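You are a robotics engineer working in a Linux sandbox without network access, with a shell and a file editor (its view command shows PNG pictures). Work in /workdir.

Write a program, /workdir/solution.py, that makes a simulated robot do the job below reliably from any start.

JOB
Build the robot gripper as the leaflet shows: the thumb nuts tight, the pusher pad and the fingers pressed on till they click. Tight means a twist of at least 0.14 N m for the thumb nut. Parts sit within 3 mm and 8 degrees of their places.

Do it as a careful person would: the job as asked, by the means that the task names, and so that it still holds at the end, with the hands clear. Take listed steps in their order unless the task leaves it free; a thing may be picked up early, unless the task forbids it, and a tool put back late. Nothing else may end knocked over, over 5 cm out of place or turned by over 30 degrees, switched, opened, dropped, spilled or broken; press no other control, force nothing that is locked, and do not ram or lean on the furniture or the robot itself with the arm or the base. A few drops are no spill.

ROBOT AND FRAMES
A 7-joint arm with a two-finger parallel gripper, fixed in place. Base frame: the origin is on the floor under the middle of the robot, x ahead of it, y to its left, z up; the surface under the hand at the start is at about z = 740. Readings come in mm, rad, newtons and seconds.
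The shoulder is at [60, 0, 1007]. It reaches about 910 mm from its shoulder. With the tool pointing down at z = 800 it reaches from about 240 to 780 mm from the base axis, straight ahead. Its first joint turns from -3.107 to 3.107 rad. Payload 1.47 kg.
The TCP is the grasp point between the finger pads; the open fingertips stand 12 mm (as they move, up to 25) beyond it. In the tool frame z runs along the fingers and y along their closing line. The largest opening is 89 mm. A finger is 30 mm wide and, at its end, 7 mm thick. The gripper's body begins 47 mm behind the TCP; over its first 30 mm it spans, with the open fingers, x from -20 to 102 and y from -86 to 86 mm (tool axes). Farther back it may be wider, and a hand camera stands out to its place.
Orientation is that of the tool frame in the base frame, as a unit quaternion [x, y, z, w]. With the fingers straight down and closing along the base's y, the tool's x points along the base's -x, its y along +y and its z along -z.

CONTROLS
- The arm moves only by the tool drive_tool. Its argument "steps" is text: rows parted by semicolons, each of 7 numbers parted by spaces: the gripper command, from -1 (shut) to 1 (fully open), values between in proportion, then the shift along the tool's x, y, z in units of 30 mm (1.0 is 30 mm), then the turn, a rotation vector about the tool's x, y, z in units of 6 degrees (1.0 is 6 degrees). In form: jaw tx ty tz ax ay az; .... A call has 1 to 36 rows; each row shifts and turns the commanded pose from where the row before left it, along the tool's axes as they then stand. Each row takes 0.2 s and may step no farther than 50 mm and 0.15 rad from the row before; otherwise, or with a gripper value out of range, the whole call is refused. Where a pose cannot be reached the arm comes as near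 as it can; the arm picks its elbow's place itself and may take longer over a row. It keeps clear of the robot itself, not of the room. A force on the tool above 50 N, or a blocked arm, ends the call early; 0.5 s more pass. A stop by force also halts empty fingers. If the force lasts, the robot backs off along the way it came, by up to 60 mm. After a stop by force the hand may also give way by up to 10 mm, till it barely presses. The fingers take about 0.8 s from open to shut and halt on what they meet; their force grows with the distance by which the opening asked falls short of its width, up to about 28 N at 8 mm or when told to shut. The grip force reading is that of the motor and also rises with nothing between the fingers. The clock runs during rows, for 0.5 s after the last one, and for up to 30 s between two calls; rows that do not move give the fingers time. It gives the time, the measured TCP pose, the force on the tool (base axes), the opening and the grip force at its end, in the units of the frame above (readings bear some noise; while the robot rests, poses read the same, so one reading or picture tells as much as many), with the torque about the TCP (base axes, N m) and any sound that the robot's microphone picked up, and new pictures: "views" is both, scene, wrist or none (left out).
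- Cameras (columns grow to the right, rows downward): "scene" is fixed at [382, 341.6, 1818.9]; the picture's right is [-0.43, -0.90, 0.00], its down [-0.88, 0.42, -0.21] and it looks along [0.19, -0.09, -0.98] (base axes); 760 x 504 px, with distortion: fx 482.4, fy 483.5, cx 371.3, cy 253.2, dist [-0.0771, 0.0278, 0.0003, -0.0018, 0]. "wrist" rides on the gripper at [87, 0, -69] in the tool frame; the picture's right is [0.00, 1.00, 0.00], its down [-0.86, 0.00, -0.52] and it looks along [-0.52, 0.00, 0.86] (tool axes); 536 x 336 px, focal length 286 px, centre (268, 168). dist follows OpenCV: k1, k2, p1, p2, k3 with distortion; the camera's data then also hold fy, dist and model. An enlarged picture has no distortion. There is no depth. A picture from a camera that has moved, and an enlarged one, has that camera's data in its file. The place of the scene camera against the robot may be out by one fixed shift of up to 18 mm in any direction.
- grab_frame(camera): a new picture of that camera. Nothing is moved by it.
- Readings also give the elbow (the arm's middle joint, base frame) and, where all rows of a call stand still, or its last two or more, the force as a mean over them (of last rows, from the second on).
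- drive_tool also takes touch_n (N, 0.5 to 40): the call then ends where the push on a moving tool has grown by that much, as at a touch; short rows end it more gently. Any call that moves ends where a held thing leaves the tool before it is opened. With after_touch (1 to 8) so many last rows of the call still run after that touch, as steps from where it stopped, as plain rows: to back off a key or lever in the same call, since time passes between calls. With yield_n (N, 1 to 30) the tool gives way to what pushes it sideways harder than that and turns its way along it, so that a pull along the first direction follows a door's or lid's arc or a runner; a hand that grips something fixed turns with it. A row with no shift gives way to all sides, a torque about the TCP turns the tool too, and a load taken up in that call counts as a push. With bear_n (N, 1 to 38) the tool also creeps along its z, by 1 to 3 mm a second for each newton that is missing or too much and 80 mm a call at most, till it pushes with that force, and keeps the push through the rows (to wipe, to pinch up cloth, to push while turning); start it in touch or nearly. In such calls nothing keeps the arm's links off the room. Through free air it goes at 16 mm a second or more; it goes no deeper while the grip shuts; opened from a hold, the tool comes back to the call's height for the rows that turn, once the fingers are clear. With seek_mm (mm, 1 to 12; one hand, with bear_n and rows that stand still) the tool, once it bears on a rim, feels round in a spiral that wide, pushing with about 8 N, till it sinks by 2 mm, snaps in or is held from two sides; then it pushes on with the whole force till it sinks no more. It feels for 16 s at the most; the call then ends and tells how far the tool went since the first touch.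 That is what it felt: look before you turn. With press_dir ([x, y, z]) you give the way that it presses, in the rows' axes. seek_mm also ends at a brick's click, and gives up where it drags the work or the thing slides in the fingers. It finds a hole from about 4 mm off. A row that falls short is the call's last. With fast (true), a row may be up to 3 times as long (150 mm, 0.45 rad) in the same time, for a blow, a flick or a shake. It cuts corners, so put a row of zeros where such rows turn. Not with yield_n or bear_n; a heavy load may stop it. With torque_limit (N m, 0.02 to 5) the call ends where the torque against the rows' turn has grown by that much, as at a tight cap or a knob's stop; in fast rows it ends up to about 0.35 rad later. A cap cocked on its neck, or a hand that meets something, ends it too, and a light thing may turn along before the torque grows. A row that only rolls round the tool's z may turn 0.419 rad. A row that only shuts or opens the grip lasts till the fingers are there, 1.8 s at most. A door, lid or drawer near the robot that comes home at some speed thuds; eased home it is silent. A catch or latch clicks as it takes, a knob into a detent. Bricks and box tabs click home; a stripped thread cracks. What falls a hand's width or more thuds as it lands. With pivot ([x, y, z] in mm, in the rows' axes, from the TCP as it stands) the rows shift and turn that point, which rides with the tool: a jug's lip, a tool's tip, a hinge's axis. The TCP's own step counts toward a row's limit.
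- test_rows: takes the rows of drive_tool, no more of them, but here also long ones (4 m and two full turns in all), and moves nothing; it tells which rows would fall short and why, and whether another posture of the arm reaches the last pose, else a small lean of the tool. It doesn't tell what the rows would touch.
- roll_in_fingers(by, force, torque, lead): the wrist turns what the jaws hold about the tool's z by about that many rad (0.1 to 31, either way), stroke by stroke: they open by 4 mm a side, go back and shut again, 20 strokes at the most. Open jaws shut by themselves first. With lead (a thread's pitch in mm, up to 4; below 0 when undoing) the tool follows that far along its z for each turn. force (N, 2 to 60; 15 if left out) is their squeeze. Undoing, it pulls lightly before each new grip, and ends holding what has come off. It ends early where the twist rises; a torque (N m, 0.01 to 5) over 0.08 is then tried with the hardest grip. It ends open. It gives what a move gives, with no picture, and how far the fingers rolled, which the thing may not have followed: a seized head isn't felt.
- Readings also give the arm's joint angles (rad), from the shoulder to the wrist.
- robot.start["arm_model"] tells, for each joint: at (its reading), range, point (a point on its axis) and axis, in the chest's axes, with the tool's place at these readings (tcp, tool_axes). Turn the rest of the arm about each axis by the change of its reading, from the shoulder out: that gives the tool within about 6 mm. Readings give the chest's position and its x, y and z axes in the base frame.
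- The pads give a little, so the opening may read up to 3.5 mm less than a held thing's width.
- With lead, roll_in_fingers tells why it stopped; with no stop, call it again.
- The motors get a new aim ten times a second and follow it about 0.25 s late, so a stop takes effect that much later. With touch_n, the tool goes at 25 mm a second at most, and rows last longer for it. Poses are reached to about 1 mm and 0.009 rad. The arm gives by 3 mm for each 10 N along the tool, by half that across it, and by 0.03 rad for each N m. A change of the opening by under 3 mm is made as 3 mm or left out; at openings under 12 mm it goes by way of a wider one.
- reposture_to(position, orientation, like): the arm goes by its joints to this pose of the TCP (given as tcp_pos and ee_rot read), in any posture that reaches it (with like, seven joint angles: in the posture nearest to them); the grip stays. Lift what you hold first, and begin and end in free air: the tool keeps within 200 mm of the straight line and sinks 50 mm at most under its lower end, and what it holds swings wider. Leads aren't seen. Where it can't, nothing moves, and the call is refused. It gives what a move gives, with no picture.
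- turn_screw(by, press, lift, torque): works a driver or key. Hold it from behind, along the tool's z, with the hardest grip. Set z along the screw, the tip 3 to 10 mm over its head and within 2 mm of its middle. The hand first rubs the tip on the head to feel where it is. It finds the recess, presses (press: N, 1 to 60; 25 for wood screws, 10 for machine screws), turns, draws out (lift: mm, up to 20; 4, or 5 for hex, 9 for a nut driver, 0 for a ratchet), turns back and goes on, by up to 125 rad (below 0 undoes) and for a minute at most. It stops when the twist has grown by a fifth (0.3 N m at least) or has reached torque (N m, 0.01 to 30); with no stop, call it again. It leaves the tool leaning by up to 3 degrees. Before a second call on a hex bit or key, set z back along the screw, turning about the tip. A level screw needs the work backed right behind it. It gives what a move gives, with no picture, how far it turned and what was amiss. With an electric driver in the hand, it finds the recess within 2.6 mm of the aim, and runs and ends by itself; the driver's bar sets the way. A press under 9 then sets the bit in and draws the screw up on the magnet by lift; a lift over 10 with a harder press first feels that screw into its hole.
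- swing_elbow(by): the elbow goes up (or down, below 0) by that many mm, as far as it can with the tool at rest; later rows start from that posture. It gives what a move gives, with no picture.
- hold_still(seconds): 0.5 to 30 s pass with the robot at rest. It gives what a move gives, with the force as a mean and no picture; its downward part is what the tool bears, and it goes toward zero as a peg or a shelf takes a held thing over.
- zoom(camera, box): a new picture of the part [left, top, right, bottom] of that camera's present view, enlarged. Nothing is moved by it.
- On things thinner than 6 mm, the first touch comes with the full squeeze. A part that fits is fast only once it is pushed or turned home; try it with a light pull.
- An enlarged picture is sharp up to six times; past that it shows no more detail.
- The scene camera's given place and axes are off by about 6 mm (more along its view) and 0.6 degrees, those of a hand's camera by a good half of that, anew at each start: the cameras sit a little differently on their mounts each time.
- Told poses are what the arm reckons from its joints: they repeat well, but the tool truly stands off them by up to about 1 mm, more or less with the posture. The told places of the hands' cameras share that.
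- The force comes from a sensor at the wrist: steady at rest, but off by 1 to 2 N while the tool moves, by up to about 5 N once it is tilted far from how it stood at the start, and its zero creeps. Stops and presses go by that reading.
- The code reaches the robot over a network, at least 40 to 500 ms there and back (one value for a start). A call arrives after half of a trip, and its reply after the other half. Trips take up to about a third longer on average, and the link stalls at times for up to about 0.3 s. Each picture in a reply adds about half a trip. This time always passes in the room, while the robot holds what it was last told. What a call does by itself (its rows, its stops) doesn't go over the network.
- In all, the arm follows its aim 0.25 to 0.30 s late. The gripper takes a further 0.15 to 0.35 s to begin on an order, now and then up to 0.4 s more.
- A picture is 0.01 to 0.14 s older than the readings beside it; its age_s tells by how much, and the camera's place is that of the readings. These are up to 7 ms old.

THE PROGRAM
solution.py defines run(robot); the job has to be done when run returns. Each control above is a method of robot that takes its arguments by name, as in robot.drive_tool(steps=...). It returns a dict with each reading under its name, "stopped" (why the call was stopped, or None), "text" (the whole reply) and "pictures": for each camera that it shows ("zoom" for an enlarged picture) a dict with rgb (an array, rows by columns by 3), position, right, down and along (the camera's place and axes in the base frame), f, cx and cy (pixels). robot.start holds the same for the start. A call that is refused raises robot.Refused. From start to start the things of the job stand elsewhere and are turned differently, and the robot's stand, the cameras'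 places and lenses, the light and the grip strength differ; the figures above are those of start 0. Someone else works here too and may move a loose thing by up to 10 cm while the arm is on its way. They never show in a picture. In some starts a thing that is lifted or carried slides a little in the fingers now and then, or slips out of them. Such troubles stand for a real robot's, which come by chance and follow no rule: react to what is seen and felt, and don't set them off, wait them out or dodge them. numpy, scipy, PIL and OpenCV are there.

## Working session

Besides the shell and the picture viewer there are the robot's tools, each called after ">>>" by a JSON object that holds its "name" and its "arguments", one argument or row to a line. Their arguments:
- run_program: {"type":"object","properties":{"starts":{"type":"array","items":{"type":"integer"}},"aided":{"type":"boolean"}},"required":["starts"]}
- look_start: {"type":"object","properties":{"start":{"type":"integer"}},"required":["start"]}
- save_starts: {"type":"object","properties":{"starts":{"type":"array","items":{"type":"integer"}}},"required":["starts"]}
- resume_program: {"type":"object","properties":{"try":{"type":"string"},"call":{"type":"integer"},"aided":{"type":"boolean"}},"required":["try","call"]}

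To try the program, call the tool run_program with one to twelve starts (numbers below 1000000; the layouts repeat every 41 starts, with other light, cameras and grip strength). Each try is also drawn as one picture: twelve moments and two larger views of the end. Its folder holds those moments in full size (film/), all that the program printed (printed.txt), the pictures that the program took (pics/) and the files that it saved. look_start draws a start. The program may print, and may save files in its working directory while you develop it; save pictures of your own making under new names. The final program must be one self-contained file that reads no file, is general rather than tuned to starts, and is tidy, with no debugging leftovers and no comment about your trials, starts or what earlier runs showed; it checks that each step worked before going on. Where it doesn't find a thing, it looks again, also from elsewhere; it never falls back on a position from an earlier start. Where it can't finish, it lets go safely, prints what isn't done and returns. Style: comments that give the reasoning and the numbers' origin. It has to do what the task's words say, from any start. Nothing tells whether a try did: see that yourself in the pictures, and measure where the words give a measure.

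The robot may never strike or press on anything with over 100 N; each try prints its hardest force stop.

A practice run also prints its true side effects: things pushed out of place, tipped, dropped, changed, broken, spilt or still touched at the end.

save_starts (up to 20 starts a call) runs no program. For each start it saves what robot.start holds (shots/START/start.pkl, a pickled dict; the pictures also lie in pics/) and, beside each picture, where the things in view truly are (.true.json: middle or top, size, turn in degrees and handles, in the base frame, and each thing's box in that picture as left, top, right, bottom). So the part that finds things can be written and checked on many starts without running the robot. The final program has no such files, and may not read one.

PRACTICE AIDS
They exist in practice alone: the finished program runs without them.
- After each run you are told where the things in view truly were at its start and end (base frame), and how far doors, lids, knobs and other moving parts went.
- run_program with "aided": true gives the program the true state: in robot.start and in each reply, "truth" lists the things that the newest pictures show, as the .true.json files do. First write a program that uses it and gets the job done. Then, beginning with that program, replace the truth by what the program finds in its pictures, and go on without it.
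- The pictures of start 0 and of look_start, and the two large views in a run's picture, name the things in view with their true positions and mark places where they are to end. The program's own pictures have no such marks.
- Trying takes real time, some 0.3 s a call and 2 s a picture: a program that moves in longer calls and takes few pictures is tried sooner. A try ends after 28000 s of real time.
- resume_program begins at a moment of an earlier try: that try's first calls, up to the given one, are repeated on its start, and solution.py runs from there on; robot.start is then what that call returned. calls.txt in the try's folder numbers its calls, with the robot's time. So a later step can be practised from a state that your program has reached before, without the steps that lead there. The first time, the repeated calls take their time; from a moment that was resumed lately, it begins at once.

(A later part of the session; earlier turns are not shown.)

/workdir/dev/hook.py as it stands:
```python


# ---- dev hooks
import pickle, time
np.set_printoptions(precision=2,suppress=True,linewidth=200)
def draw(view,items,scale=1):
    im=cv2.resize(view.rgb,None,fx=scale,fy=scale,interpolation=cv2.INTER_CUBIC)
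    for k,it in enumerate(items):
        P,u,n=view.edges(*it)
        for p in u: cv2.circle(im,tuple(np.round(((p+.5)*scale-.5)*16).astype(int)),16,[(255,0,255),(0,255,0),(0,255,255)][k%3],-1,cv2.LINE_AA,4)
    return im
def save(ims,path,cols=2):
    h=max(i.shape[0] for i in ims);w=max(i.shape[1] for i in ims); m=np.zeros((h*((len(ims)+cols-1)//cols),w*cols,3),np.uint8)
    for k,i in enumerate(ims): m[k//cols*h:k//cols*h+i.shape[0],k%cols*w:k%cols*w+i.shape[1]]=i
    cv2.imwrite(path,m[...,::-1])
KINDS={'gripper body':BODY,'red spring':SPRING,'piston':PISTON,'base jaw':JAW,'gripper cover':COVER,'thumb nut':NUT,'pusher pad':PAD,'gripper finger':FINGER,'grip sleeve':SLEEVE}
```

>>> {"name": "run_program", "arguments": {
  "starts": [30,31,32,33,34,35,36,37,38,39,40],
  "aided": false
}}

```text
start 30: the program ran to its end; ended at 1288 s after 532 calls; force stops 0; side effects: none; picture: runs/058_start30/film.png
truly, at the start (base frame, mm): gripper body middle [529.0, 40.0, 780.0], turned -5.0 degrees; red spring middle [616.0, 271.0, 777.0], turned -84.0 degrees; piston middle [537.0, 263.0, 796.0], turned -84.0 degrees; base jaw middle [415.0, 432.0, 779.0], turned -84.0 degrees; grip sleeve middle [480.0, -125.0, 770.0], turned -81.0 degrees; base jaw middle [423.0, 348.0, 779.0], turned -84.0 degrees; grip sleeve middle [493.0, -209.0, 770.0], turned -81.0 degrees; base jaw middle [431.0, 263.0, 779.0], turned -84.0 degrees; grip sleeve middle [505.0, -293.0, 770.0], turned -81.0 degrees; gripper cover middle [553.0, 406.0, 770.0], turned -84.0 degrees; gripper finger middle [401.0, -137.0, 778.0], turned -81.0 degrees; thumb nut middle [559.0, -113.0, 767.0], turned -81.0 degrees; gripper finger middle [413.0, -221.0, 778.0], turned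 -81.0 degrees; thumb nut middle [572.0, -197.0, 767.0], turned -81.0 degrees; gripper finger middle [426.0, -305.0, 778.0], turned -81.0 degrees; thumb nut middle [584.0, -281.0, 767.0], turned -81.0 degrees
truly, at the end (base frame, mm): gripper body middle [529.0, 40.0, 780.0], turned -6.0 degrees; piston middle [529.0, 40.0, 802.0], turned -29.0 degrees; base jaw middle [558.0, 19.0, 807.0], turned -36.0 degrees; grip sleeve middle [533.0, 74.0, 844.0], turned 18.0 degrees; base jaw middle [497.0, 25.0, 807.0], turned -156.0 degrees; grip sleeve middle [499.0, 26.0, 844.0], turned -26.0 degrees; base jaw middle [533.0, 76.0, 807.0], turned 84.0 degrees; grip sleeve middle [557.0, 21.0, 844.0], turned -86.0 degrees; gripper cover middle [529.0, 39.0, 814.0], turned -125.0 degrees; gripper finger middle [533.0, 81.0, 837.0], turned 84.0 degrees; thumb nut middle [525.0, -5.0, 819.0], turned -12.0 degrees; gripper finger middle [492.0, 23.0, 837.0], turned -156.0 degrees; thumb nut middle [570.0, 58.0, 819.0], turned -54.0 degrees; gripper finger middle [562.0, 16.0, 837.0], turned -36.0 degrees; thumb nut middle [493.0, 66.0, 819.0], turned -120.0 degrees; pusher pad middle [529.0, 40.0, 837.0], turned -36.0 degrees
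A thumb nut is tight at 0.25 N m.
A thumb nut is tight at 0.22 N m.
A thumb nut is tight at 0.22 N m.
Setback: the fingers didn't get the sleeve.
The gripper is built.

start 31: the program ran to its end; ended at 135 s after 79 calls; force stops 0; side effects: none; picture: runs/058_start31/film.png
truly, at the start (base frame, mm): gripper body middle [642.0, 51.0, 780.0], turned 36.0 degrees; red spring middle [806.0, 243.0, 777.0], turned -84.0 degrees; piston middle [726.0, 234.0, 796.0], turned -84.0 degrees; base jaw middle [603.0, 402.0, 779.0], turned -84.0 degrees; grip sleeve middle [596.0, -177.0, 770.0], turned -82.0 degrees; base jaw middle [612.0, 318.0, 779.0], turned -84.0 degrees; grip sleeve middle [607.0, -261.0, 770.0], turned -82.0 degrees; base jaw middle [621.0, 233.0, 779.0], turned -84.0 degrees; grip sleeve middle [619.0, -345.0, 770.0], turned -82.0 degrees; gripper cover middle [741.0, 377.0, 770.0], turned -84.0 degrees; gripper finger middle [516.0, -187.0, 778.0], turned -82.0 degrees; thumb nut middle [675.0, -166.0, 767.0], turned -82.0 degrees; gripper finger middle [528.0, -272.0, 778.0], turned -82.0 degrees; thumb nut middle [686.0, -250.0, 767.0], turned -82.0 degrees; gripper finger middle [539.0, -356.0, 778.0], turned -82.0 degrees; thumb nut middle [698.0, -334.0, 767.0], turned -82.0 degrees
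truly, at the end (base frame, mm): gripper body middle [642.0, 51.0, 780.0], turned 36.0 degrees; red spring middle [806.0, 243.0, 777.0], turned -84.0 degrees; piston middle [726.0, 234.0, 796.0], turned -84.0 degrees; base jaw middle [603.0, 402.0, 779.0], turned -84.0 degrees; grip sleeve middle [596.0, -177.0, 770.0], turned -82.0 degrees; base jaw middle [612.0, 318.0, 779.0], turned -84.0 degrees; grip sleeve middle [607.0, -261.0, 770.0], turned -82.0 degrees; base jaw middle [621.0, 233.0, 779.0], turned -84.0 degrees; grip sleeve middle [619.0, -345.0, 770.0], turned -82.0 degrees; gripper cover middle [741.0, 377.0, 770.0], turned -84.0 degrees; gripper finger middle [516.0, -187.0, 778.0], turned -82.0 degrees; thumb nut middle [675.0, -166.0, 767.0], turned -82.0 degrees; gripper finger middle [528.0, -272.0, 778.0], turned -82.0 degrees; thumb nut middle [686.0, -250.0, 767.0], turned -82.0 degrees; gripper finger middle [539.0, -356.0, 778.0], turned -82.0 degrees; thumb nut middle [698.0, -334.0, 767.0], turned -82.0 degrees
Stopped: the body wasn't found. Not done: spring, piston, jaw, jaw, jaw, cover, thumb nut, thumb nut, thumb nut, pusher pad, finger, finger, finger, sleeve, sleeve, sleeve

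start 32: the program ran to its end; ended at 1750 s after 825 calls; force stops 0; side effects: none; picture: runs/058_start32/film.png
truly, at the start (base frame, mm): gripper body middle [460.0, 19.0, 780.0], turned 178.0 degrees; red spring middle [651.0, 240.0, 777.0], turned -87.0 degrees; piston middle [571.0, 236.0, 796.0], turned -87.0 degrees; base jaw middle [458.0, 411.0, 779.0], turned -87.0 degrees; grip sleeve middle [534.0, -207.0, 770.0], turned -89.0 degrees; base jaw middle [461.0, 326.0, 779.0], turned -87.0 degrees; grip sleeve middle [536.0, -292.0, 770.0], turned -89.0 degrees; base jaw middle [465.0, 241.0, 779.0], turned -87.0 degrees; grip sleeve middle [539.0, -377.0, 770.0], turned -89.0 degrees; gripper cover middle [594.0, 377.0, 770.0], turned -87.0 degrees; gripper finger middle [454.0, -209.0, 778.0], turned -89.0 degrees; thumb nut middle [614.0, -205.0, 767.0], turned -89.0 degrees; gripper finger middle [457.0, -294.0, 778.0], turned -89.0 degrees; thumb nut middle [616.0, -290.0, 767.0], turned -89.0 degrees; gripper finger middle [459.0, -379.0, 778.0], turned -89.0 degrees; thumb nut middle [619.0, -375.0, 767.0], turned -89.0 degrees
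truly, at the end (base frame, mm): gripper body middle [458.0, 17.0, 780.0], turned 176.0 degrees; piston middle [458.0, 17.0, 802.0], turned -86.0 degrees; base jaw middle [456.0, -19.0, 807.0], turned -94.0 degrees; grip sleeve middle [534.0, -207.0, 770.0], turned -89.0 degrees; base jaw middle [429.0, 37.0, 807.0], turned 146.0 degrees; grip sleeve middle [536.0, -292.0, 770.0], turned -89.0 degrees; base jaw middle [489.0, 33.0, 807.0], turned 26.0 degrees; grip sleeve middle [539.0, -377.0, 770.0], turned -89.0 degrees; gripper cover middle [458.0, 17.0, 814.0], turned -64.0 degrees; gripper finger middle [454.0, -209.0, 778.0], turned -89.0 degrees; thumb nut middle [417.0, -3.0, 819.0], turned -62.0 degrees; gripper finger middle [457.0, -294.0, 778.0], turned -89.0 degrees; thumb nut middle [498.0, 378.0, 767.0], turned -83.0 degrees; gripper finger middle [459.0, -379.0, 778.0], turned -89.0 degrees; thumb nut middle [495.0, -8.0, 819.0], turned -136.0 degrees; pusher pad middle [521.0, 284.0, 768.0], turned -87.0 degrees
Setback: the jaw slipped out of the fingers.
A thumb nut is tight at 0.21 N m.
Setback: the fingers didn't get the thumb nut.
A thumb nut is tight at 0.24 N m.
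Setback: the arm fell short of its goal.
Setback: the arm fell short of its goal.
Setback: the arm fell short of its goal.
Setback: the arm fell short of its goal.
Setback: the arm fell short of its goal.
Setback: the arm fell short of its goal.
Setback: the arm fell short of its goal.
Setback: the arm fell short of its goal.
Setback: the fingers didn't get the thumb nut.
Setback: the fallen thumb nut is too close to something.
Stopped: the thumb nut couldn't be fitted. Not done: thumb nut, pusher pad, finger, finger, finger, sleeve, sleeve, sleeve

start 33: the program ran to its end; ended at 1232 s after 561 calls; force stops 0; side effects: none; picture: runs/058_start33/film.png
truly, at the start (base frame, mm): gripper body middle [473.0, 70.0, 780.0], turned 134.0 degrees; red spring middle [630.0, 284.0, 777.0], turned -81.0 degrees; piston middle [551.0, 271.0, 796.0], turned -81.0 degrees; base jaw middle [420.0, 433.0, 779.0], turned -81.0 degrees; grip sleeve middle [524.0, -168.0, 770.0], turned -93.0 degrees; base jaw middle [433.0, 349.0, 779.0], turned -81.0 degrees; grip sleeve middle [519.0, -253.0, 770.0], turned -93.0 degrees; base jaw middle [446.0, 265.0, 779.0], turned -81.0 degrees; grip sleeve middle [514.0, -338.0, 770.0], turned -93.0 degrees; gripper cover middle [559.0, 414.0, 770.0], turned -81.0 degrees; gripper finger middle [444.0, -164.0, 778.0], turned -93.0 degrees; thumb nut middle [604.0, -173.0, 767.0], turned -93.0 degrees; gripper finger middle [439.0, -249.0, 778.0], turned -93.0 degrees; thumb nut middle [599.0, -258.0, 767.0], turned -93.0 degrees; gripper finger middle [434.0, -333.0, 778.0], turned -93.0 degrees; thumb nut middle [594.0, -343.0, 767.0], turned -93.0 degrees
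truly, at the end (base frame, mm): gripper body middle [473.0, 70.0, 780.0], turned 134.0 degrees; base jaw middle [447.0, 45.0, 807.0], turned -136.0 degrees; grip sleeve middle [505.0, 60.0, 844.0], turned -80.0 degrees; grip sleeve middle [465.0, 103.0, 844.0], turned -142.0 degrees; base jaw middle [507.0, 60.0, 807.0], turned -16.0 degrees; grip sleeve middle [449.0, 47.0, 844.0], turned -11.0 degrees; gripper cover middle [473.0, 70.0, 814.0], turned -106.0 degrees; gripper finger middle [512.0, 58.0, 837.0], turned -16.0 degrees; thumb nut middle [430.0, 83.0, 819.0], turned -110.0 degrees; gripper finger middle [463.0, 110.0, 837.0], turned 104.0 degrees; thumb nut middle [483.0, 26.0, 819.0], turned -172.0 degrees; gripper finger middle [444.0, 42.0, 837.0], turned -135.0 degrees; thumb nut middle [505.0, 101.0, 819.0], turned -52.0 degrees; pusher pad middle [473.0, 70.0, 837.0], turned -142.0 degrees; gripper fittings board middle [519.0, -253.0, 750.0], turned -93.0 degrees; gripper parts board middle [522.0, 363.0, 755.0], turned -81.0 degrees
Setback: the cover slipped out of the fingers.
A thumb nut is tight at 0.22 N m.
A thumb nut is tight at 0.23 N m.
A thumb nut is tight at 0.26 N m.
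Setback: the fingers didn't get the pusher pad.
The gripper is built.

start 34: the program ran to its end; ended at 1248 s after 530 calls; force stops 0; side effects: none; picture: runs/058_start34/film.png
truly, at the start (base frame, mm): gripper body middle [612.0, -40.0, 780.0], turned 145.0 degrees; red spring middle [670.0, 155.0, 777.0], turned -97.0 degrees; piston middle [590.0, 165.0, 796.0], turned -97.0 degrees; base jaw middle [509.0, 357.0, 779.0], turned -97.0 degrees; grip sleeve middle [572.0, -300.0, 770.0], turned -111.0 degrees; base jaw middle [498.0, 273.0, 779.0], turned -97.0 degrees; grip sleeve middle [542.0, -380.0, 770.0], turned -111.0 degrees; base jaw middle [487.0, 188.0, 779.0], turned -97.0 degrees; grip sleeve middle [511.0, -459.0, 770.0], turned -111.0 degrees; gripper cover middle [638.0, 301.0, 770.0], turned -97.0 degrees; gripper finger middle [497.0, -272.0, 778.0], turned -111.0 degrees; thumb nut middle [647.0, -329.0, 767.0], turned -111.0 degrees; gripper finger middle [467.0, -351.0, 778.0], turned -111.0 degrees; thumb nut middle [616.0, -408.0, 767.0], turned -111.0 degrees; gripper finger middle [437.0, -431.0, 778.0], turned -111.0 degrees; thumb nut middle [586.0, -488.0, 767.0], turned -111.0 degrees
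truly, at the end (base frame, mm): gripper body middle [612.0, -40.0, 780.0], turned 145.0 degrees; base jaw middle [648.0, -44.0, 807.0], turned -5.0 degrees; grip sleeve middle [599.0, -10.0, 844.0], turned -145.0 degrees; base jaw middle [592.0, -70.0, 807.0], turned -125.0 degrees; grip sleeve middle [593.0, -68.0, 844.0], turned -13.0 degrees; base jaw middle [598.0, -8.0, 807.0], turned 115.0 degrees; grip sleeve middle [646.0, -44.0, 844.0], turned -72.0 degrees; gripper cover middle [612.0, -41.0, 814.0], turned -95.0 degrees; gripper finger middle [596.0, -4.0, 837.0], turned 115.0 degrees; thumb nut middle [631.0, -81.0, 819.0], turned -168.0 degrees; gripper finger middle [589.0, -74.0, 837.0], turned -125.0 degrees; thumb nut middle [638.0, -4.0, 819.0], turned -50.0 degrees; gripper finger middle [653.0, -44.0, 837.0], turned -5.0 degrees; thumb nut middle [567.0, -36.0, 819.0], turned -101.0 degrees; pusher pad middle [612.0, -40.0, 837.0], turned 172.0 degrees; robot gripper leaflet middle [880.0, -27.0, 873.0], turned -95.0 degrees
A thumb nut is tight at 0.22 N m.
A thumb nut is tight at 0.23 N m.
A thumb nut is tight at 0.24 N m.
The gripper is built.

start 35: the program ran to its end; ended at 657 s after 274 calls; force stops 5, the hardest at 53 N; side effects: none; picture: runs/058_start35/film.png
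truly, at the start (base frame, mm): gripper body middle [444.0, 401.0, 780.0], turned -89.0 degrees; red spring middle [330.0, 593.0, 777.0], turned -53.0 degrees; piston middle [266.0, 545.0, 796.0], turned -53.0 degrees; base jaw middle [74.0, 625.0, 779.0], turned -53.0 degrees; grip sleeve middle [565.0, 205.0, 770.0], turned -58.0 degrees; base jaw middle [125.0, 557.0, 779.0], turned -53.0 degrees; grip sleeve middle [610.0, 133.0, 770.0], turned -58.0 degrees; base jaw middle [176.0, 490.0, 779.0], turned -53.0 degrees; grip sleeve middle [654.0, 60.0, 770.0], turned -58.0 degrees; gripper cover middle [206.0, 675.0, 770.0], turned -53.0 degrees; gripper finger middle [497.0, 163.0, 778.0], turned -58.0 degrees; thumb nut middle [634.0, 247.0, 767.0], turned -58.0 degrees; gripper finger middle [542.0, 91.0, 778.0], turned -58.0 degrees; thumb nut middle [678.0, 175.0, 767.0], turned -58.0 degrees; gripper finger middle [586.0, 19.0, 778.0], turned -58.0 degrees; thumb nut middle [722.0, 102.0, 767.0], turned -58.0 degrees
truly, at the end (base frame, mm): gripper body middle [444.0, 401.0, 780.0], turned -89.0 degrees; piston middle [445.0, 401.0, 802.0], turned -62.0 degrees; base jaw middle [74.0, 625.0, 779.0], turned -53.0 degrees; grip sleeve middle [565.0, 205.0, 770.0], turned -58.0 degrees; base jaw middle [125.0, 557.0, 779.0], turned -53.0 degrees; grip sleeve middle [610.0, 133.0, 770.0], turned -58.0 degrees; base jaw middle [427.0, 371.0, 807.0], turned -119.0 degrees; grip sleeve middle [654.0, 60.0, 770.0], turned -58.0 degrees; gripper cover middle [206.0, 675.0, 770.0], turned -53.0 degrees; gripper finger middle [497.0, 163.0, 778.0], turned -58.0 degrees; thumb nut middle [634.0, 247.0, 767.0], turned -58.0 degrees; gripper finger middle [542.0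, 91.0, 778.0], turned -58.0 degrees; thumb nut middle [678.0, 175.0, 767.0], turned -58.0 degrees; gripper finger middle [586.0, 19.0, 778.0], turned -58.0 degrees; thumb nut middle [722.0, 102.0, 767.0], turned -58.0 degrees; pusher pad middle [198.0, 556.0, 768.0], turned -53.0 degrees
Setback: the fingers didn't get the jaw.
Stopped: no jaw was found within reach. Not done: jaw, jaw, cover, thumb nut, thumb nut, thumb nut, pusher pad, finger, finger, finger, sleeve, sleeve, sleeve

start 36: the program ran to its end; ended at 1264 s after 476 calls; force stops 0; side effects: none; picture: runs/058_start36/film.png
truly, at the start (base frame, mm): gripper body middle [551.0, -7.0, 780.0], turned 178.0 degrees; red spring middle [637.0, 213.0, 777.0], turned -70.0 degrees; piston middle [562.0, 186.0, 796.0], turned -70.0 degrees; base jaw middle [402.0, 318.0, 779.0], turned -70.0 degrees; grip sleeve middle [499.0, -177.0, 770.0], turned -84.0 degrees; base jaw middle [431.0, 238.0, 779.0], turned -70.0 degrees; grip sleeve middle [508.0, -262.0, 770.0], turned -84.0 degrees; base jaw middle [460.0, 159.0, 779.0], turned -70.0 degrees; grip sleeve middle [517.0, -346.0, 770.0], turned -84.0 degrees; gripper cover middle [542.0, 327.0, 770.0], turned -70.0 degrees; gripper finger middle [419.0, -186.0, 778.0], turned -84.0 degrees; thumb nut middle [578.0, -169.0, 767.0], turned -84.0 degrees; gripper finger middle [428.0, -270.0, 778.0], turned -84.0 degrees; thumb nut middle [587.0, -253.0, 767.0], turned -84.0 degrees; gripper finger middle [437.0, -355.0, 778.0], turned -84.0 degrees; thumb nut middle [596.0, -338.0, 767.0], turned -84.0 degrees
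truly, at the end (base frame, mm): gripper body middle [551.0, -7.0, 780.0], turned 178.0 degrees; base jaw middle [550.0, -44.0, 807.0], turned -92.0 degrees; grip sleeve middle [581.0, 8.0, 844.0], turned -40.0 degrees; base jaw middle [520.0, 12.0, 807.0], turned 148.0 degrees; grip sleeve middle [522.0, 11.0, 844.0], turned -87.0 degrees; base jaw middle [583.0, 9.0, 807.0], turned 28.0 degrees; grip sleeve middle [550.0, -42.0, 844.0], turned -138.0 degrees; gripper cover middle [551.0, -8.0, 814.0], turned -62.0 degrees; gripper finger middle [587.0, 12.0, 837.0], turned 28.0 degrees; thumb nut middle [511.0, -29.0, 819.0], turned -64.0 degrees; gripper finger middle [516.0, 14.0, 837.0], turned 148.0 degrees; thumb nut middle [589.0, -31.0, 819.0], turned -117.0 degrees; gripper finger middle [550.0, -49.0, 837.0], turned -92.0 degrees; thumb nut middle [552.0, 38.0, 819.0], turned 12.0 degrees; pusher pad middle [551.0, -8.0, 837.0], turned -69.0 degrees; robot gripper leaflet middle [824.0, 14.0, 873.0], turned -97.0 degrees
A thumb nut is tight at 0.22 N m.
A thumb nut is tight at 0.25 N m.
A thumb nut is tight at 0.22 N m.
The gripper is built.

start 37: the program ran to its end; ended at 1354 s after 605 calls; force stops 0; side effects: none; picture: runs/058_start37/film.png
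truly, at the start (base frame, mm): gripper body middle [432.0, 48.0, 780.0], turned 117.0 degrees; red spring middle [586.0, 244.0, 777.0], turned -86.0 degrees; piston middle [506.0, 239.0, 796.0], turned -86.0 degrees; base jaw middle [390.0, 412.0, 779.0], turned -86.0 degrees; grip sleeve middle [405.0, -135.0, 770.0], turned -92.0 degrees; base jaw middle [395.0, 327.0, 779.0], turned -86.0 degrees; grip sleeve middle [403.0, -220.0, 770.0], turned -92.0 degrees; base jaw middle [400.0, 242.0, 779.0], turned -86.0 degrees; grip sleeve middle [400.0, -304.0, 770.0], turned -92.0 degrees; gripper cover middle [527.0, 380.0, 770.0], turned -86.0 degrees; gripper finger middle [325.0, -132.0, 778.0], turned -92.0 degrees; thumb nut middle [485.0, -137.0, 767.0], turned -92.0 degrees; gripper finger middle [323.0, -217.0, 778.0], turned -92.0 degrees; thumb nut middle [483.0, -222.0, 767.0], turned -92.0 degrees; gripper finger middle [320.0, -302.0, 778.0], turned -92.0 degrees; thumb nut middle [480.0, -307.0, 767.0], turned -92.0 degrees
truly, at the end (base frame, mm): gripper body middle [432.0, 48.0, 780.0], turned 117.0 degrees; base jaw middle [401.0, 32.0, 807.0], turned -154.0 degrees; grip sleeve middle [461.0, 30.0, 844.0], turned -100.0 degrees; base jaw middle [435.0, 84.0, 807.0], turned 87.0 degrees; grip sleeve middle [435.0, 82.0, 844.0], turned 20.0 degrees; base jaw middle [463.0, 29.0, 807.0], turned -34.0 degrees; grip sleeve middle [403.0, 33.0, 844.0], turned -26.0 degrees; gripper cover middle [433.0, 48.0, 814.0], turned -123.0 degrees; gripper finger middle [396.0, 30.0, 837.0], turned -154.0 degrees; thumb nut middle [395.0, 73.0, 819.0], turned -128.0 degrees; gripper finger middle [467.0, 26.0, 837.0], turned -34.0 degrees; thumb nut middle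 [430.0, 3.0, 819.0], turned -8.0 degrees; gripper finger middle [435.0, 89.0, 837.0], turned 87.0 degrees; thumb nut middle [473.0, 68.0, 819.0], turned -58.0 degrees; pusher pad middle [433.0, 48.0, 837.0], turned -156.0 degrees; gripper fittings board middle [403.0, -220.0, 750.0], turned -92.0 degrees
A thumb nut is tight at 0.22 N m.
A thumb nut is tight at 0.21 N m.
A thumb nut is tight at 0.25 N m.
Setback: the fingers didn't get the sleeve.
The gripper is built.

start 38: the program ran to its end; ended at 1320 s after 516 calls; force stops 0; side effects: none; picture: runs/058_start38/film.png
truly, at the start (base frame, mm): gripper body middle [594.0, -11.0, 780.0], turned -23.0 degrees; red spring middle [720.0, 201.0, 777.0], turned -96.0 degrees; piston middle [640.0, 210.0, 796.0], turned -96.0 degrees; base jaw middle [556.0, 401.0, 779.0], turned -96.0 degrees; grip sleeve middle [541.0, -193.0, 770.0], turned -83.0 degrees; base jaw middle [546.0, 316.0, 779.0], turned -96.0 degrees; grip sleeve middle [552.0, -277.0, 770.0], turned -83.0 degrees; base jaw middle [537.0, 232.0, 779.0], turned -96.0 degrees; grip sleeve middle [562.0, -362.0, 770.0], turned -83.0 degrees; gripper cover middle [686.0, 346.0, 770.0], turned -96.0 degrees; gripper finger middle [461.0, -203.0, 778.0], turned -83.0 degrees; thumb nut middle [620.0, -183.0, 767.0], turned -83.0 degrees; gripper finger middle [472.0, -287.0, 778.0], turned -83.0 degrees; thumb nut middle [631.0, -267.0, 767.0], turned -83.0 degrees; gripper finger middle [483.0, -372.0, 778.0], turned -83.0 degrees; thumb nut middle [642.0, -351.0, 767.0], turned -83.0 degrees
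truly, at the end (base frame, mm): gripper body middle [593.0, -11.0, 780.0], turned -23.0 degrees; base jaw middle [558.0, -15.0, 807.0], turned -173.0 degrees; grip sleeve middle [614.0, -38.0, 844.0], turned -118.0 degrees; grip sleeve middle [607.0, 20.0, 844.0], turned 13.0 degrees; base jaw middle [615.0, -40.0, 807.0], turned -54.0 degrees; grip sleeve middle [561.0, -15.0, 844.0], turned -39.0 degrees; gripper cover middle [593.0, -11.0, 814.0], turned -143.0 degrees; gripper finger middle [618.0, -44.0, 837.0], turned -54.0 degrees; thumb nut middle [566.0, 25.0, 819.0], turned -145.0 degrees; gripper finger middle [610.0, 27.0, 837.0], turned 67.0 degrees; thumb nut middle [576.0, -53.0, 819.0], turned -21.0 degrees; gripper finger middle [553.0, -16.0, 837.0], turned -173.0 degrees; thumb nut middle [638.0, -6.0, 819.0], turned -72.0 degrees; pusher pad middle [593.0, -11.0, 837.0], turned -175.0 degrees; gripper fittings board middle [552.0, -277.0, 750.0], turned -83.0 degrees; gripper parts board middle [636.0, 306.0, 755.0], turned -96.0 degrees
Setback: the fingers didn't get the jaw.
A thumb nut is tight at 0.22 N m.
A thumb nut is tight at 0.23 N m.
A thumb nut is tight at 0.22 N m.
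The gripper is built.

start 39: the program ran to its end; ended at 1170 s after 505 calls; force stops 0; side effects: none; picture: runs/058_start39/film.png
truly, at the start (base frame, mm): gripper body middle [628.0, 62.0, 780.0], turned -34.0 degrees; red spring middle [675.0, 265.0, 777.0], turned -91.0 degrees; piston middle [595.0, 267.0, 796.0], turned -91.0 degrees; base jaw middle [494.0, 450.0, 779.0], turned -91.0 degrees; grip sleeve middle [548.0, -135.0, 770.0], turned -90.0 degrees; base jaw middle [492.0, 365.0, 779.0], turned -91.0 degrees; grip sleeve middle [548.0, -220.0, 770.0], turned -90.0 degrees; base jaw middle [490.0, 280.0, 779.0], turned -91.0 degrees; grip sleeve middle [549.0, -305.0, 770.0], turned -90.0 degrees; gripper cover middle [628.0, 406.0, 770.0], turned -91.0 degrees; gripper finger middle [468.0, -135.0, 778.0], turned -90.0 degrees; thumb nut middle [628.0, -135.0, 767.0], turned -90.0 degrees; gripper finger middle [468.0, -220.0, 778.0], turned -90.0 degrees; thumb nut middle [628.0, -220.0, 767.0], turned -90.0 degrees; gripper finger middle [469.0, -305.0, 778.0], turned -90.0 degrees; thumb nut middle [629.0, -305.0, 767.0], turned -90.0 degrees
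truly, at the end (base frame, mm): gripper body middle [628.0, 62.0, 780.0], turned -34.0 degrees; base jaw middle [648.0, 92.0, 807.0], turned 56.0 degrees; grip sleeve middle [595.0, 64.0, 844.0], turned -77.0 degrees; base jaw middle [644.0, 29.0, 807.0], turned -64.0 degrees; grip sleeve middle [642.0, 31.0, 844.0], turned -132.0 degrees; base jaw middle [593.0, 64.0, 807.0], turned 176.0 degrees; grip sleeve middle [647.0, 90.0, 844.0], turned -3.0 degrees; gripper cover middle [628.0, 62.0, 814.0], turned -154.0 degrees; gripper finger middle [588.0, 65.0, 837.0], turned 176.0 degrees; thumb nut middle [673.0, 58.0, 819.0], turned -86.0 degrees; gripper finger middle [646.0, 24.0, 837.0], turned -65.0 degrees; thumb nut middle [609.0, 102.0, 819.0], turned -156.0 degrees; gripper finger middle [651.0, 96.0, 837.0], turned 56.0 degrees; thumb nut middle [603.0, 24.0, 819.0], turned -43.0 degrees; pusher pad middle [628.0, 61.0, 837.0], turned -129.0 degrees; robot gripper leaflet middle [869.0, 165.0, 873.0], turned -88.0 degrees
A thumb nut is tight at 0.26 N m.
A thumb nut is tight at 0.23 N m.
A thumb nut is tight at 0.24 N m.
The gripper is built.

start 40: the program ran to its end; ended at 1166 s after 505 calls; force stops 0; side effects: none; picture: runs/058_start40/film.png
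truly, at the start (base frame, mm): gripper body middle [683.0, 24.0, 780.0], turned -119.0 degrees; red spring middle [703.0, 211.0, 777.0], turned -96.0 degrees; piston middle [624.0, 219.0, 796.0], turned -96.0 degrees; base jaw middle [539.0, 410.0, 779.0], turned -96.0 degrees; grip sleeve middle [646.0, -190.0, 770.0], turned -107.0 degrees; base jaw middle [530.0, 325.0, 779.0], turned -96.0 degrees; grip sleeve middle [621.0, -271.0, 770.0], turned -107.0 degrees; base jaw middle [521.0, 241.0, 779.0], turned -96.0 degrees; grip sleeve middle [596.0, -353.0, 770.0], turned -107.0 degrees; gripper cover middle [669.0, 355.0, 770.0], turned -96.0 degrees; gripper finger middle [569.0, -167.0, 778.0], turned -107.0 degrees; thumb nut middle [722.0, -213.0, 767.0], turned -107.0 degrees; gripper finger middle [544.0, -248.0, 778.0], turned -107.0 degrees; thumb nut middle [697.0, -295.0, 767.0], turned -107.0 degrees; gripper finger middle [519.0, -329.0, 778.0], turned -107.0 degrees; thumb nut middle [672.0, -376.0, 767.0], turned -107.0 degrees
truly, at the end (base frame, mm): gripper body middle [683.0, 24.0, 780.0], turned -119.0 degrees; base jaw middle [653.0, 6.0, 807.0], turned -148.0 degrees; grip sleeve middle [713.0, 7.0, 844.0], turned -117.0 degrees; base jaw middle [683.0, 59.0, 807.0], turned 91.0 degrees; grip sleeve middle [683.0, 57.0, 844.0], turned 11.0 degrees; base jaw middle [714.0, 6.0, 807.0], turned -29.0 degrees; grip sleeve middle [654.0, 7.0, 844.0], turned -38.0 degrees; gripper cover middle [683.0, 24.0, 814.0], turned -119.0 degrees; gripper finger middle [719.0, 4.0, 837.0], turned -28.0 degrees; thumb nut middle [644.0, 46.0, 819.0], turned -145.0 degrees; gripper finger middle [682.0, 64.0, 837.0], turned 92.0 degrees; thumb nut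 middle [683.0, -21.0, 819.0], turned 160.0 degrees; gripper finger middle [648.0, 3.0, 837.0], turned -148.0 degrees; thumb nut middle [722.0, 47.0, 819.0], turned -54.0 degrees; pusher pad middle [683.0, 24.0, 837.0], turned -143.0 degrees; robot gripper leaflet middle [958.0, 4.0, 873.0], turned -79.0 degrees
A thumb nut is tight at 0.23 N m.
A thumb nut is tight at 0.29 N m.
A thumb nut is tight at 0.21 N m.
Setback: the fingers didn't get the pusher pad.
The gripper is built.
```

```bash
cd /workdir && ls runs/058_start31 runs/058_start31/pics | head -100; cat runs/058_start31/calls.txt | cut -c1-200 | head -90; cat dev/ld.py; cat mk.sh
```

```text
runs/058_start31:
calls.txt
film
film.png
pics
printed.txt
solution.py

runs/058_start31/pics:
000_scene.json
000_scene.png
000_wrist.json
000_wrist.png
004_zoom.json
004_zoom.png
006_zoom.json
006_zoom.png
009_zoom.json
009_zoom.png
011_zoom.json
011_zoom.png
014_zoom.json
014_zoom.png
016_zoom.json
016_zoom.png
019_zoom.json
019_zoom.png
021_zoom.json
021_zoom.png
024_zoom.json
024_zoom.png
026_zoom.json
026_zoom.png
029_zoom.json
029_zoom.png
032_zoom.json
032_zoom.png
037_zoom.json
037_zoom.png
039_zoom.json
039_zoom.png
042_zoom.json
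042_zoom.png
044_zoom.json
044_zoom.png
047_zoom.json
047_zoom.png
049_zoom.json
049_zoom.png
052_zoom.json
052_zoom.png
054_zoom.json
054_zoom.png
057_zoom.json
057_zoom.png
059_zoom.json
059_zoom.png
062_zoom.json
062_zoom.png
065_zoom.json
065_zoom.png
068_zoom.json
068_zoom.png
071_zoom.json
071_zoom.png
073_zoom.json
073_zoom.png
076_zoom.json
076_zoom.png
078_zoom.json
078_zoom.png
081_zoom.json
081_zoom.png
083_zoom.json
083_zoom.png
086_zoom.json
086_zoom.png
088_zoom.json
088_zoom.png
091_zoom.json
091_zoom.png
093_zoom.json
093_zoom.png
096_zoom.json
096_zoom.png
098_zoom.json
098_zoom.png
1 3.9 s reposture_to
2 6.1 s drive_tool
3 6.4 s zoom
4 9.3 s drive_tool
5 9.7 s zoom
6 12.5 s drive_tool
7 12.9 s zoom
8 15.3 s drive_tool
9 15.6 s zoom
10 18.4 s drive_tool
11 18.8 s zoom
12 21.6 s drive_tool
13 21.9 s zoom
14 24.8 s drive_tool
15 25.1 s zoom
16 27.5 s drive_tool
17 27.8 s zoom
18 30.9 s drive_tool
19 31.2 s zoom
20 34.3 s drive_tool
21 34.6 s zoom
22 37.7 s drive_tool
23 38.0 s zoom
24 45.0 s drive_tool
25 45.3 s zoom
26 47.6 s drive_tool
27 49.2 s reposture_to
28 51.7 s drive_tool
29 52.0 s zoom
30 54.7 s drive_tool
31 55.0 s zoom
32 57.7 s drive_tool
33 58.0 s zoom
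34 60.5 s drive_tool
35 60.8 s zoom
36 63.4 s drive_tool
37 63.7 s zoom
38 66.3 s drive_tool
39 66.7 s zoom
40 69.3 s drive_tool
41 69.6 s zoom
42 72.1 s drive_tool
43 72.5 s zoom
44 75.3 s drive_tool
45 75.6 s zoom
46 78.4 s drive_tool
47 78.8 s zoom
48 81.5 s drive_tool
49 81.9 s zoom
50 88.0 s drive_tool
51 88.4 s zoom
52 90.4 s reposture_to
53 92.2 s drive_tool
54 92.5 s zoom
55 95.1 s drive_tool
56 95.5 s zoom
57 98.1 s drive_tool
58 98.5 s zoom
59 100.9 s drive_tool
60 101.3 s zoom
61 103.9 s drive_tool
62 104.2 s zoom
63 106.8 s drive_tool
64 107.1 s zoom
65 109.8 s drive_tool
66 110.1 s zoom
67 112.6 s drive_tool
68 112.9 s zoom
69 115.8 s drive_tool
70 116.1 s zoom
71 118.9 s drive_tool
72 119.3 s zoom
73 122.1 s drive_tool
74 122.5 s zoom
75 129.6 s drive_tool
76 129.9 s zoom
77 132.5 s drive_tool
78 132.8 s zoom
79 135.1 s drive_tool
import sys,types,json,pickle,glob,re
src=''.join(open(f'/workdir/src/{n}').read() for n in('a_geometry.py','b_vision.py','c_arm.py','d_job.py'))+open('/workdir/dev/hook.py').read()
m=types.ModuleType('m'); sys.modules['m']=m; exec(src,m.__dict__); globals().update({k:v for k,v in m.__dict__.items() if k[:2]!='__'})
BYNAME={k.name:k for k in KINDS.values()}
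def unplain(d):
    s=Shape(); s.points,s.tangents,s.solids=d['points'],d['tangents'],[Solid(*x) for x in d['solids']]; return s
def vload(path):
    d=pickle.load(open(path,'rb')); t=d['told']
    v=View(dict(rgb=d['rgb'],f=d['f'],cx=d['centre'][0]+.5,cy=d['centre'][1]+.5,right=t[:3,0],down=t[:3,1],along=t[:3,2],position=t[:3,3]),inv(t)@d['camera'])
    v.screens=[(unplain(a),b) for a,b in d['screens']]; return v,d
#!/bin/bash
# [SKIP=1] mk.sh LAST [RESUME_STATE]
cd /workdir
R=None; [ -n "$2" ] && R="'/workdir/runs/$2'"
(cat src/[a-z]_*.py dev/hook.py dev/trace.py $EXTRA; echo "LAST=${1:-99}; RESUME=$R; SKIP=${SKIP:-0}") > solution.py
python3 -m py_compile solution.py
```

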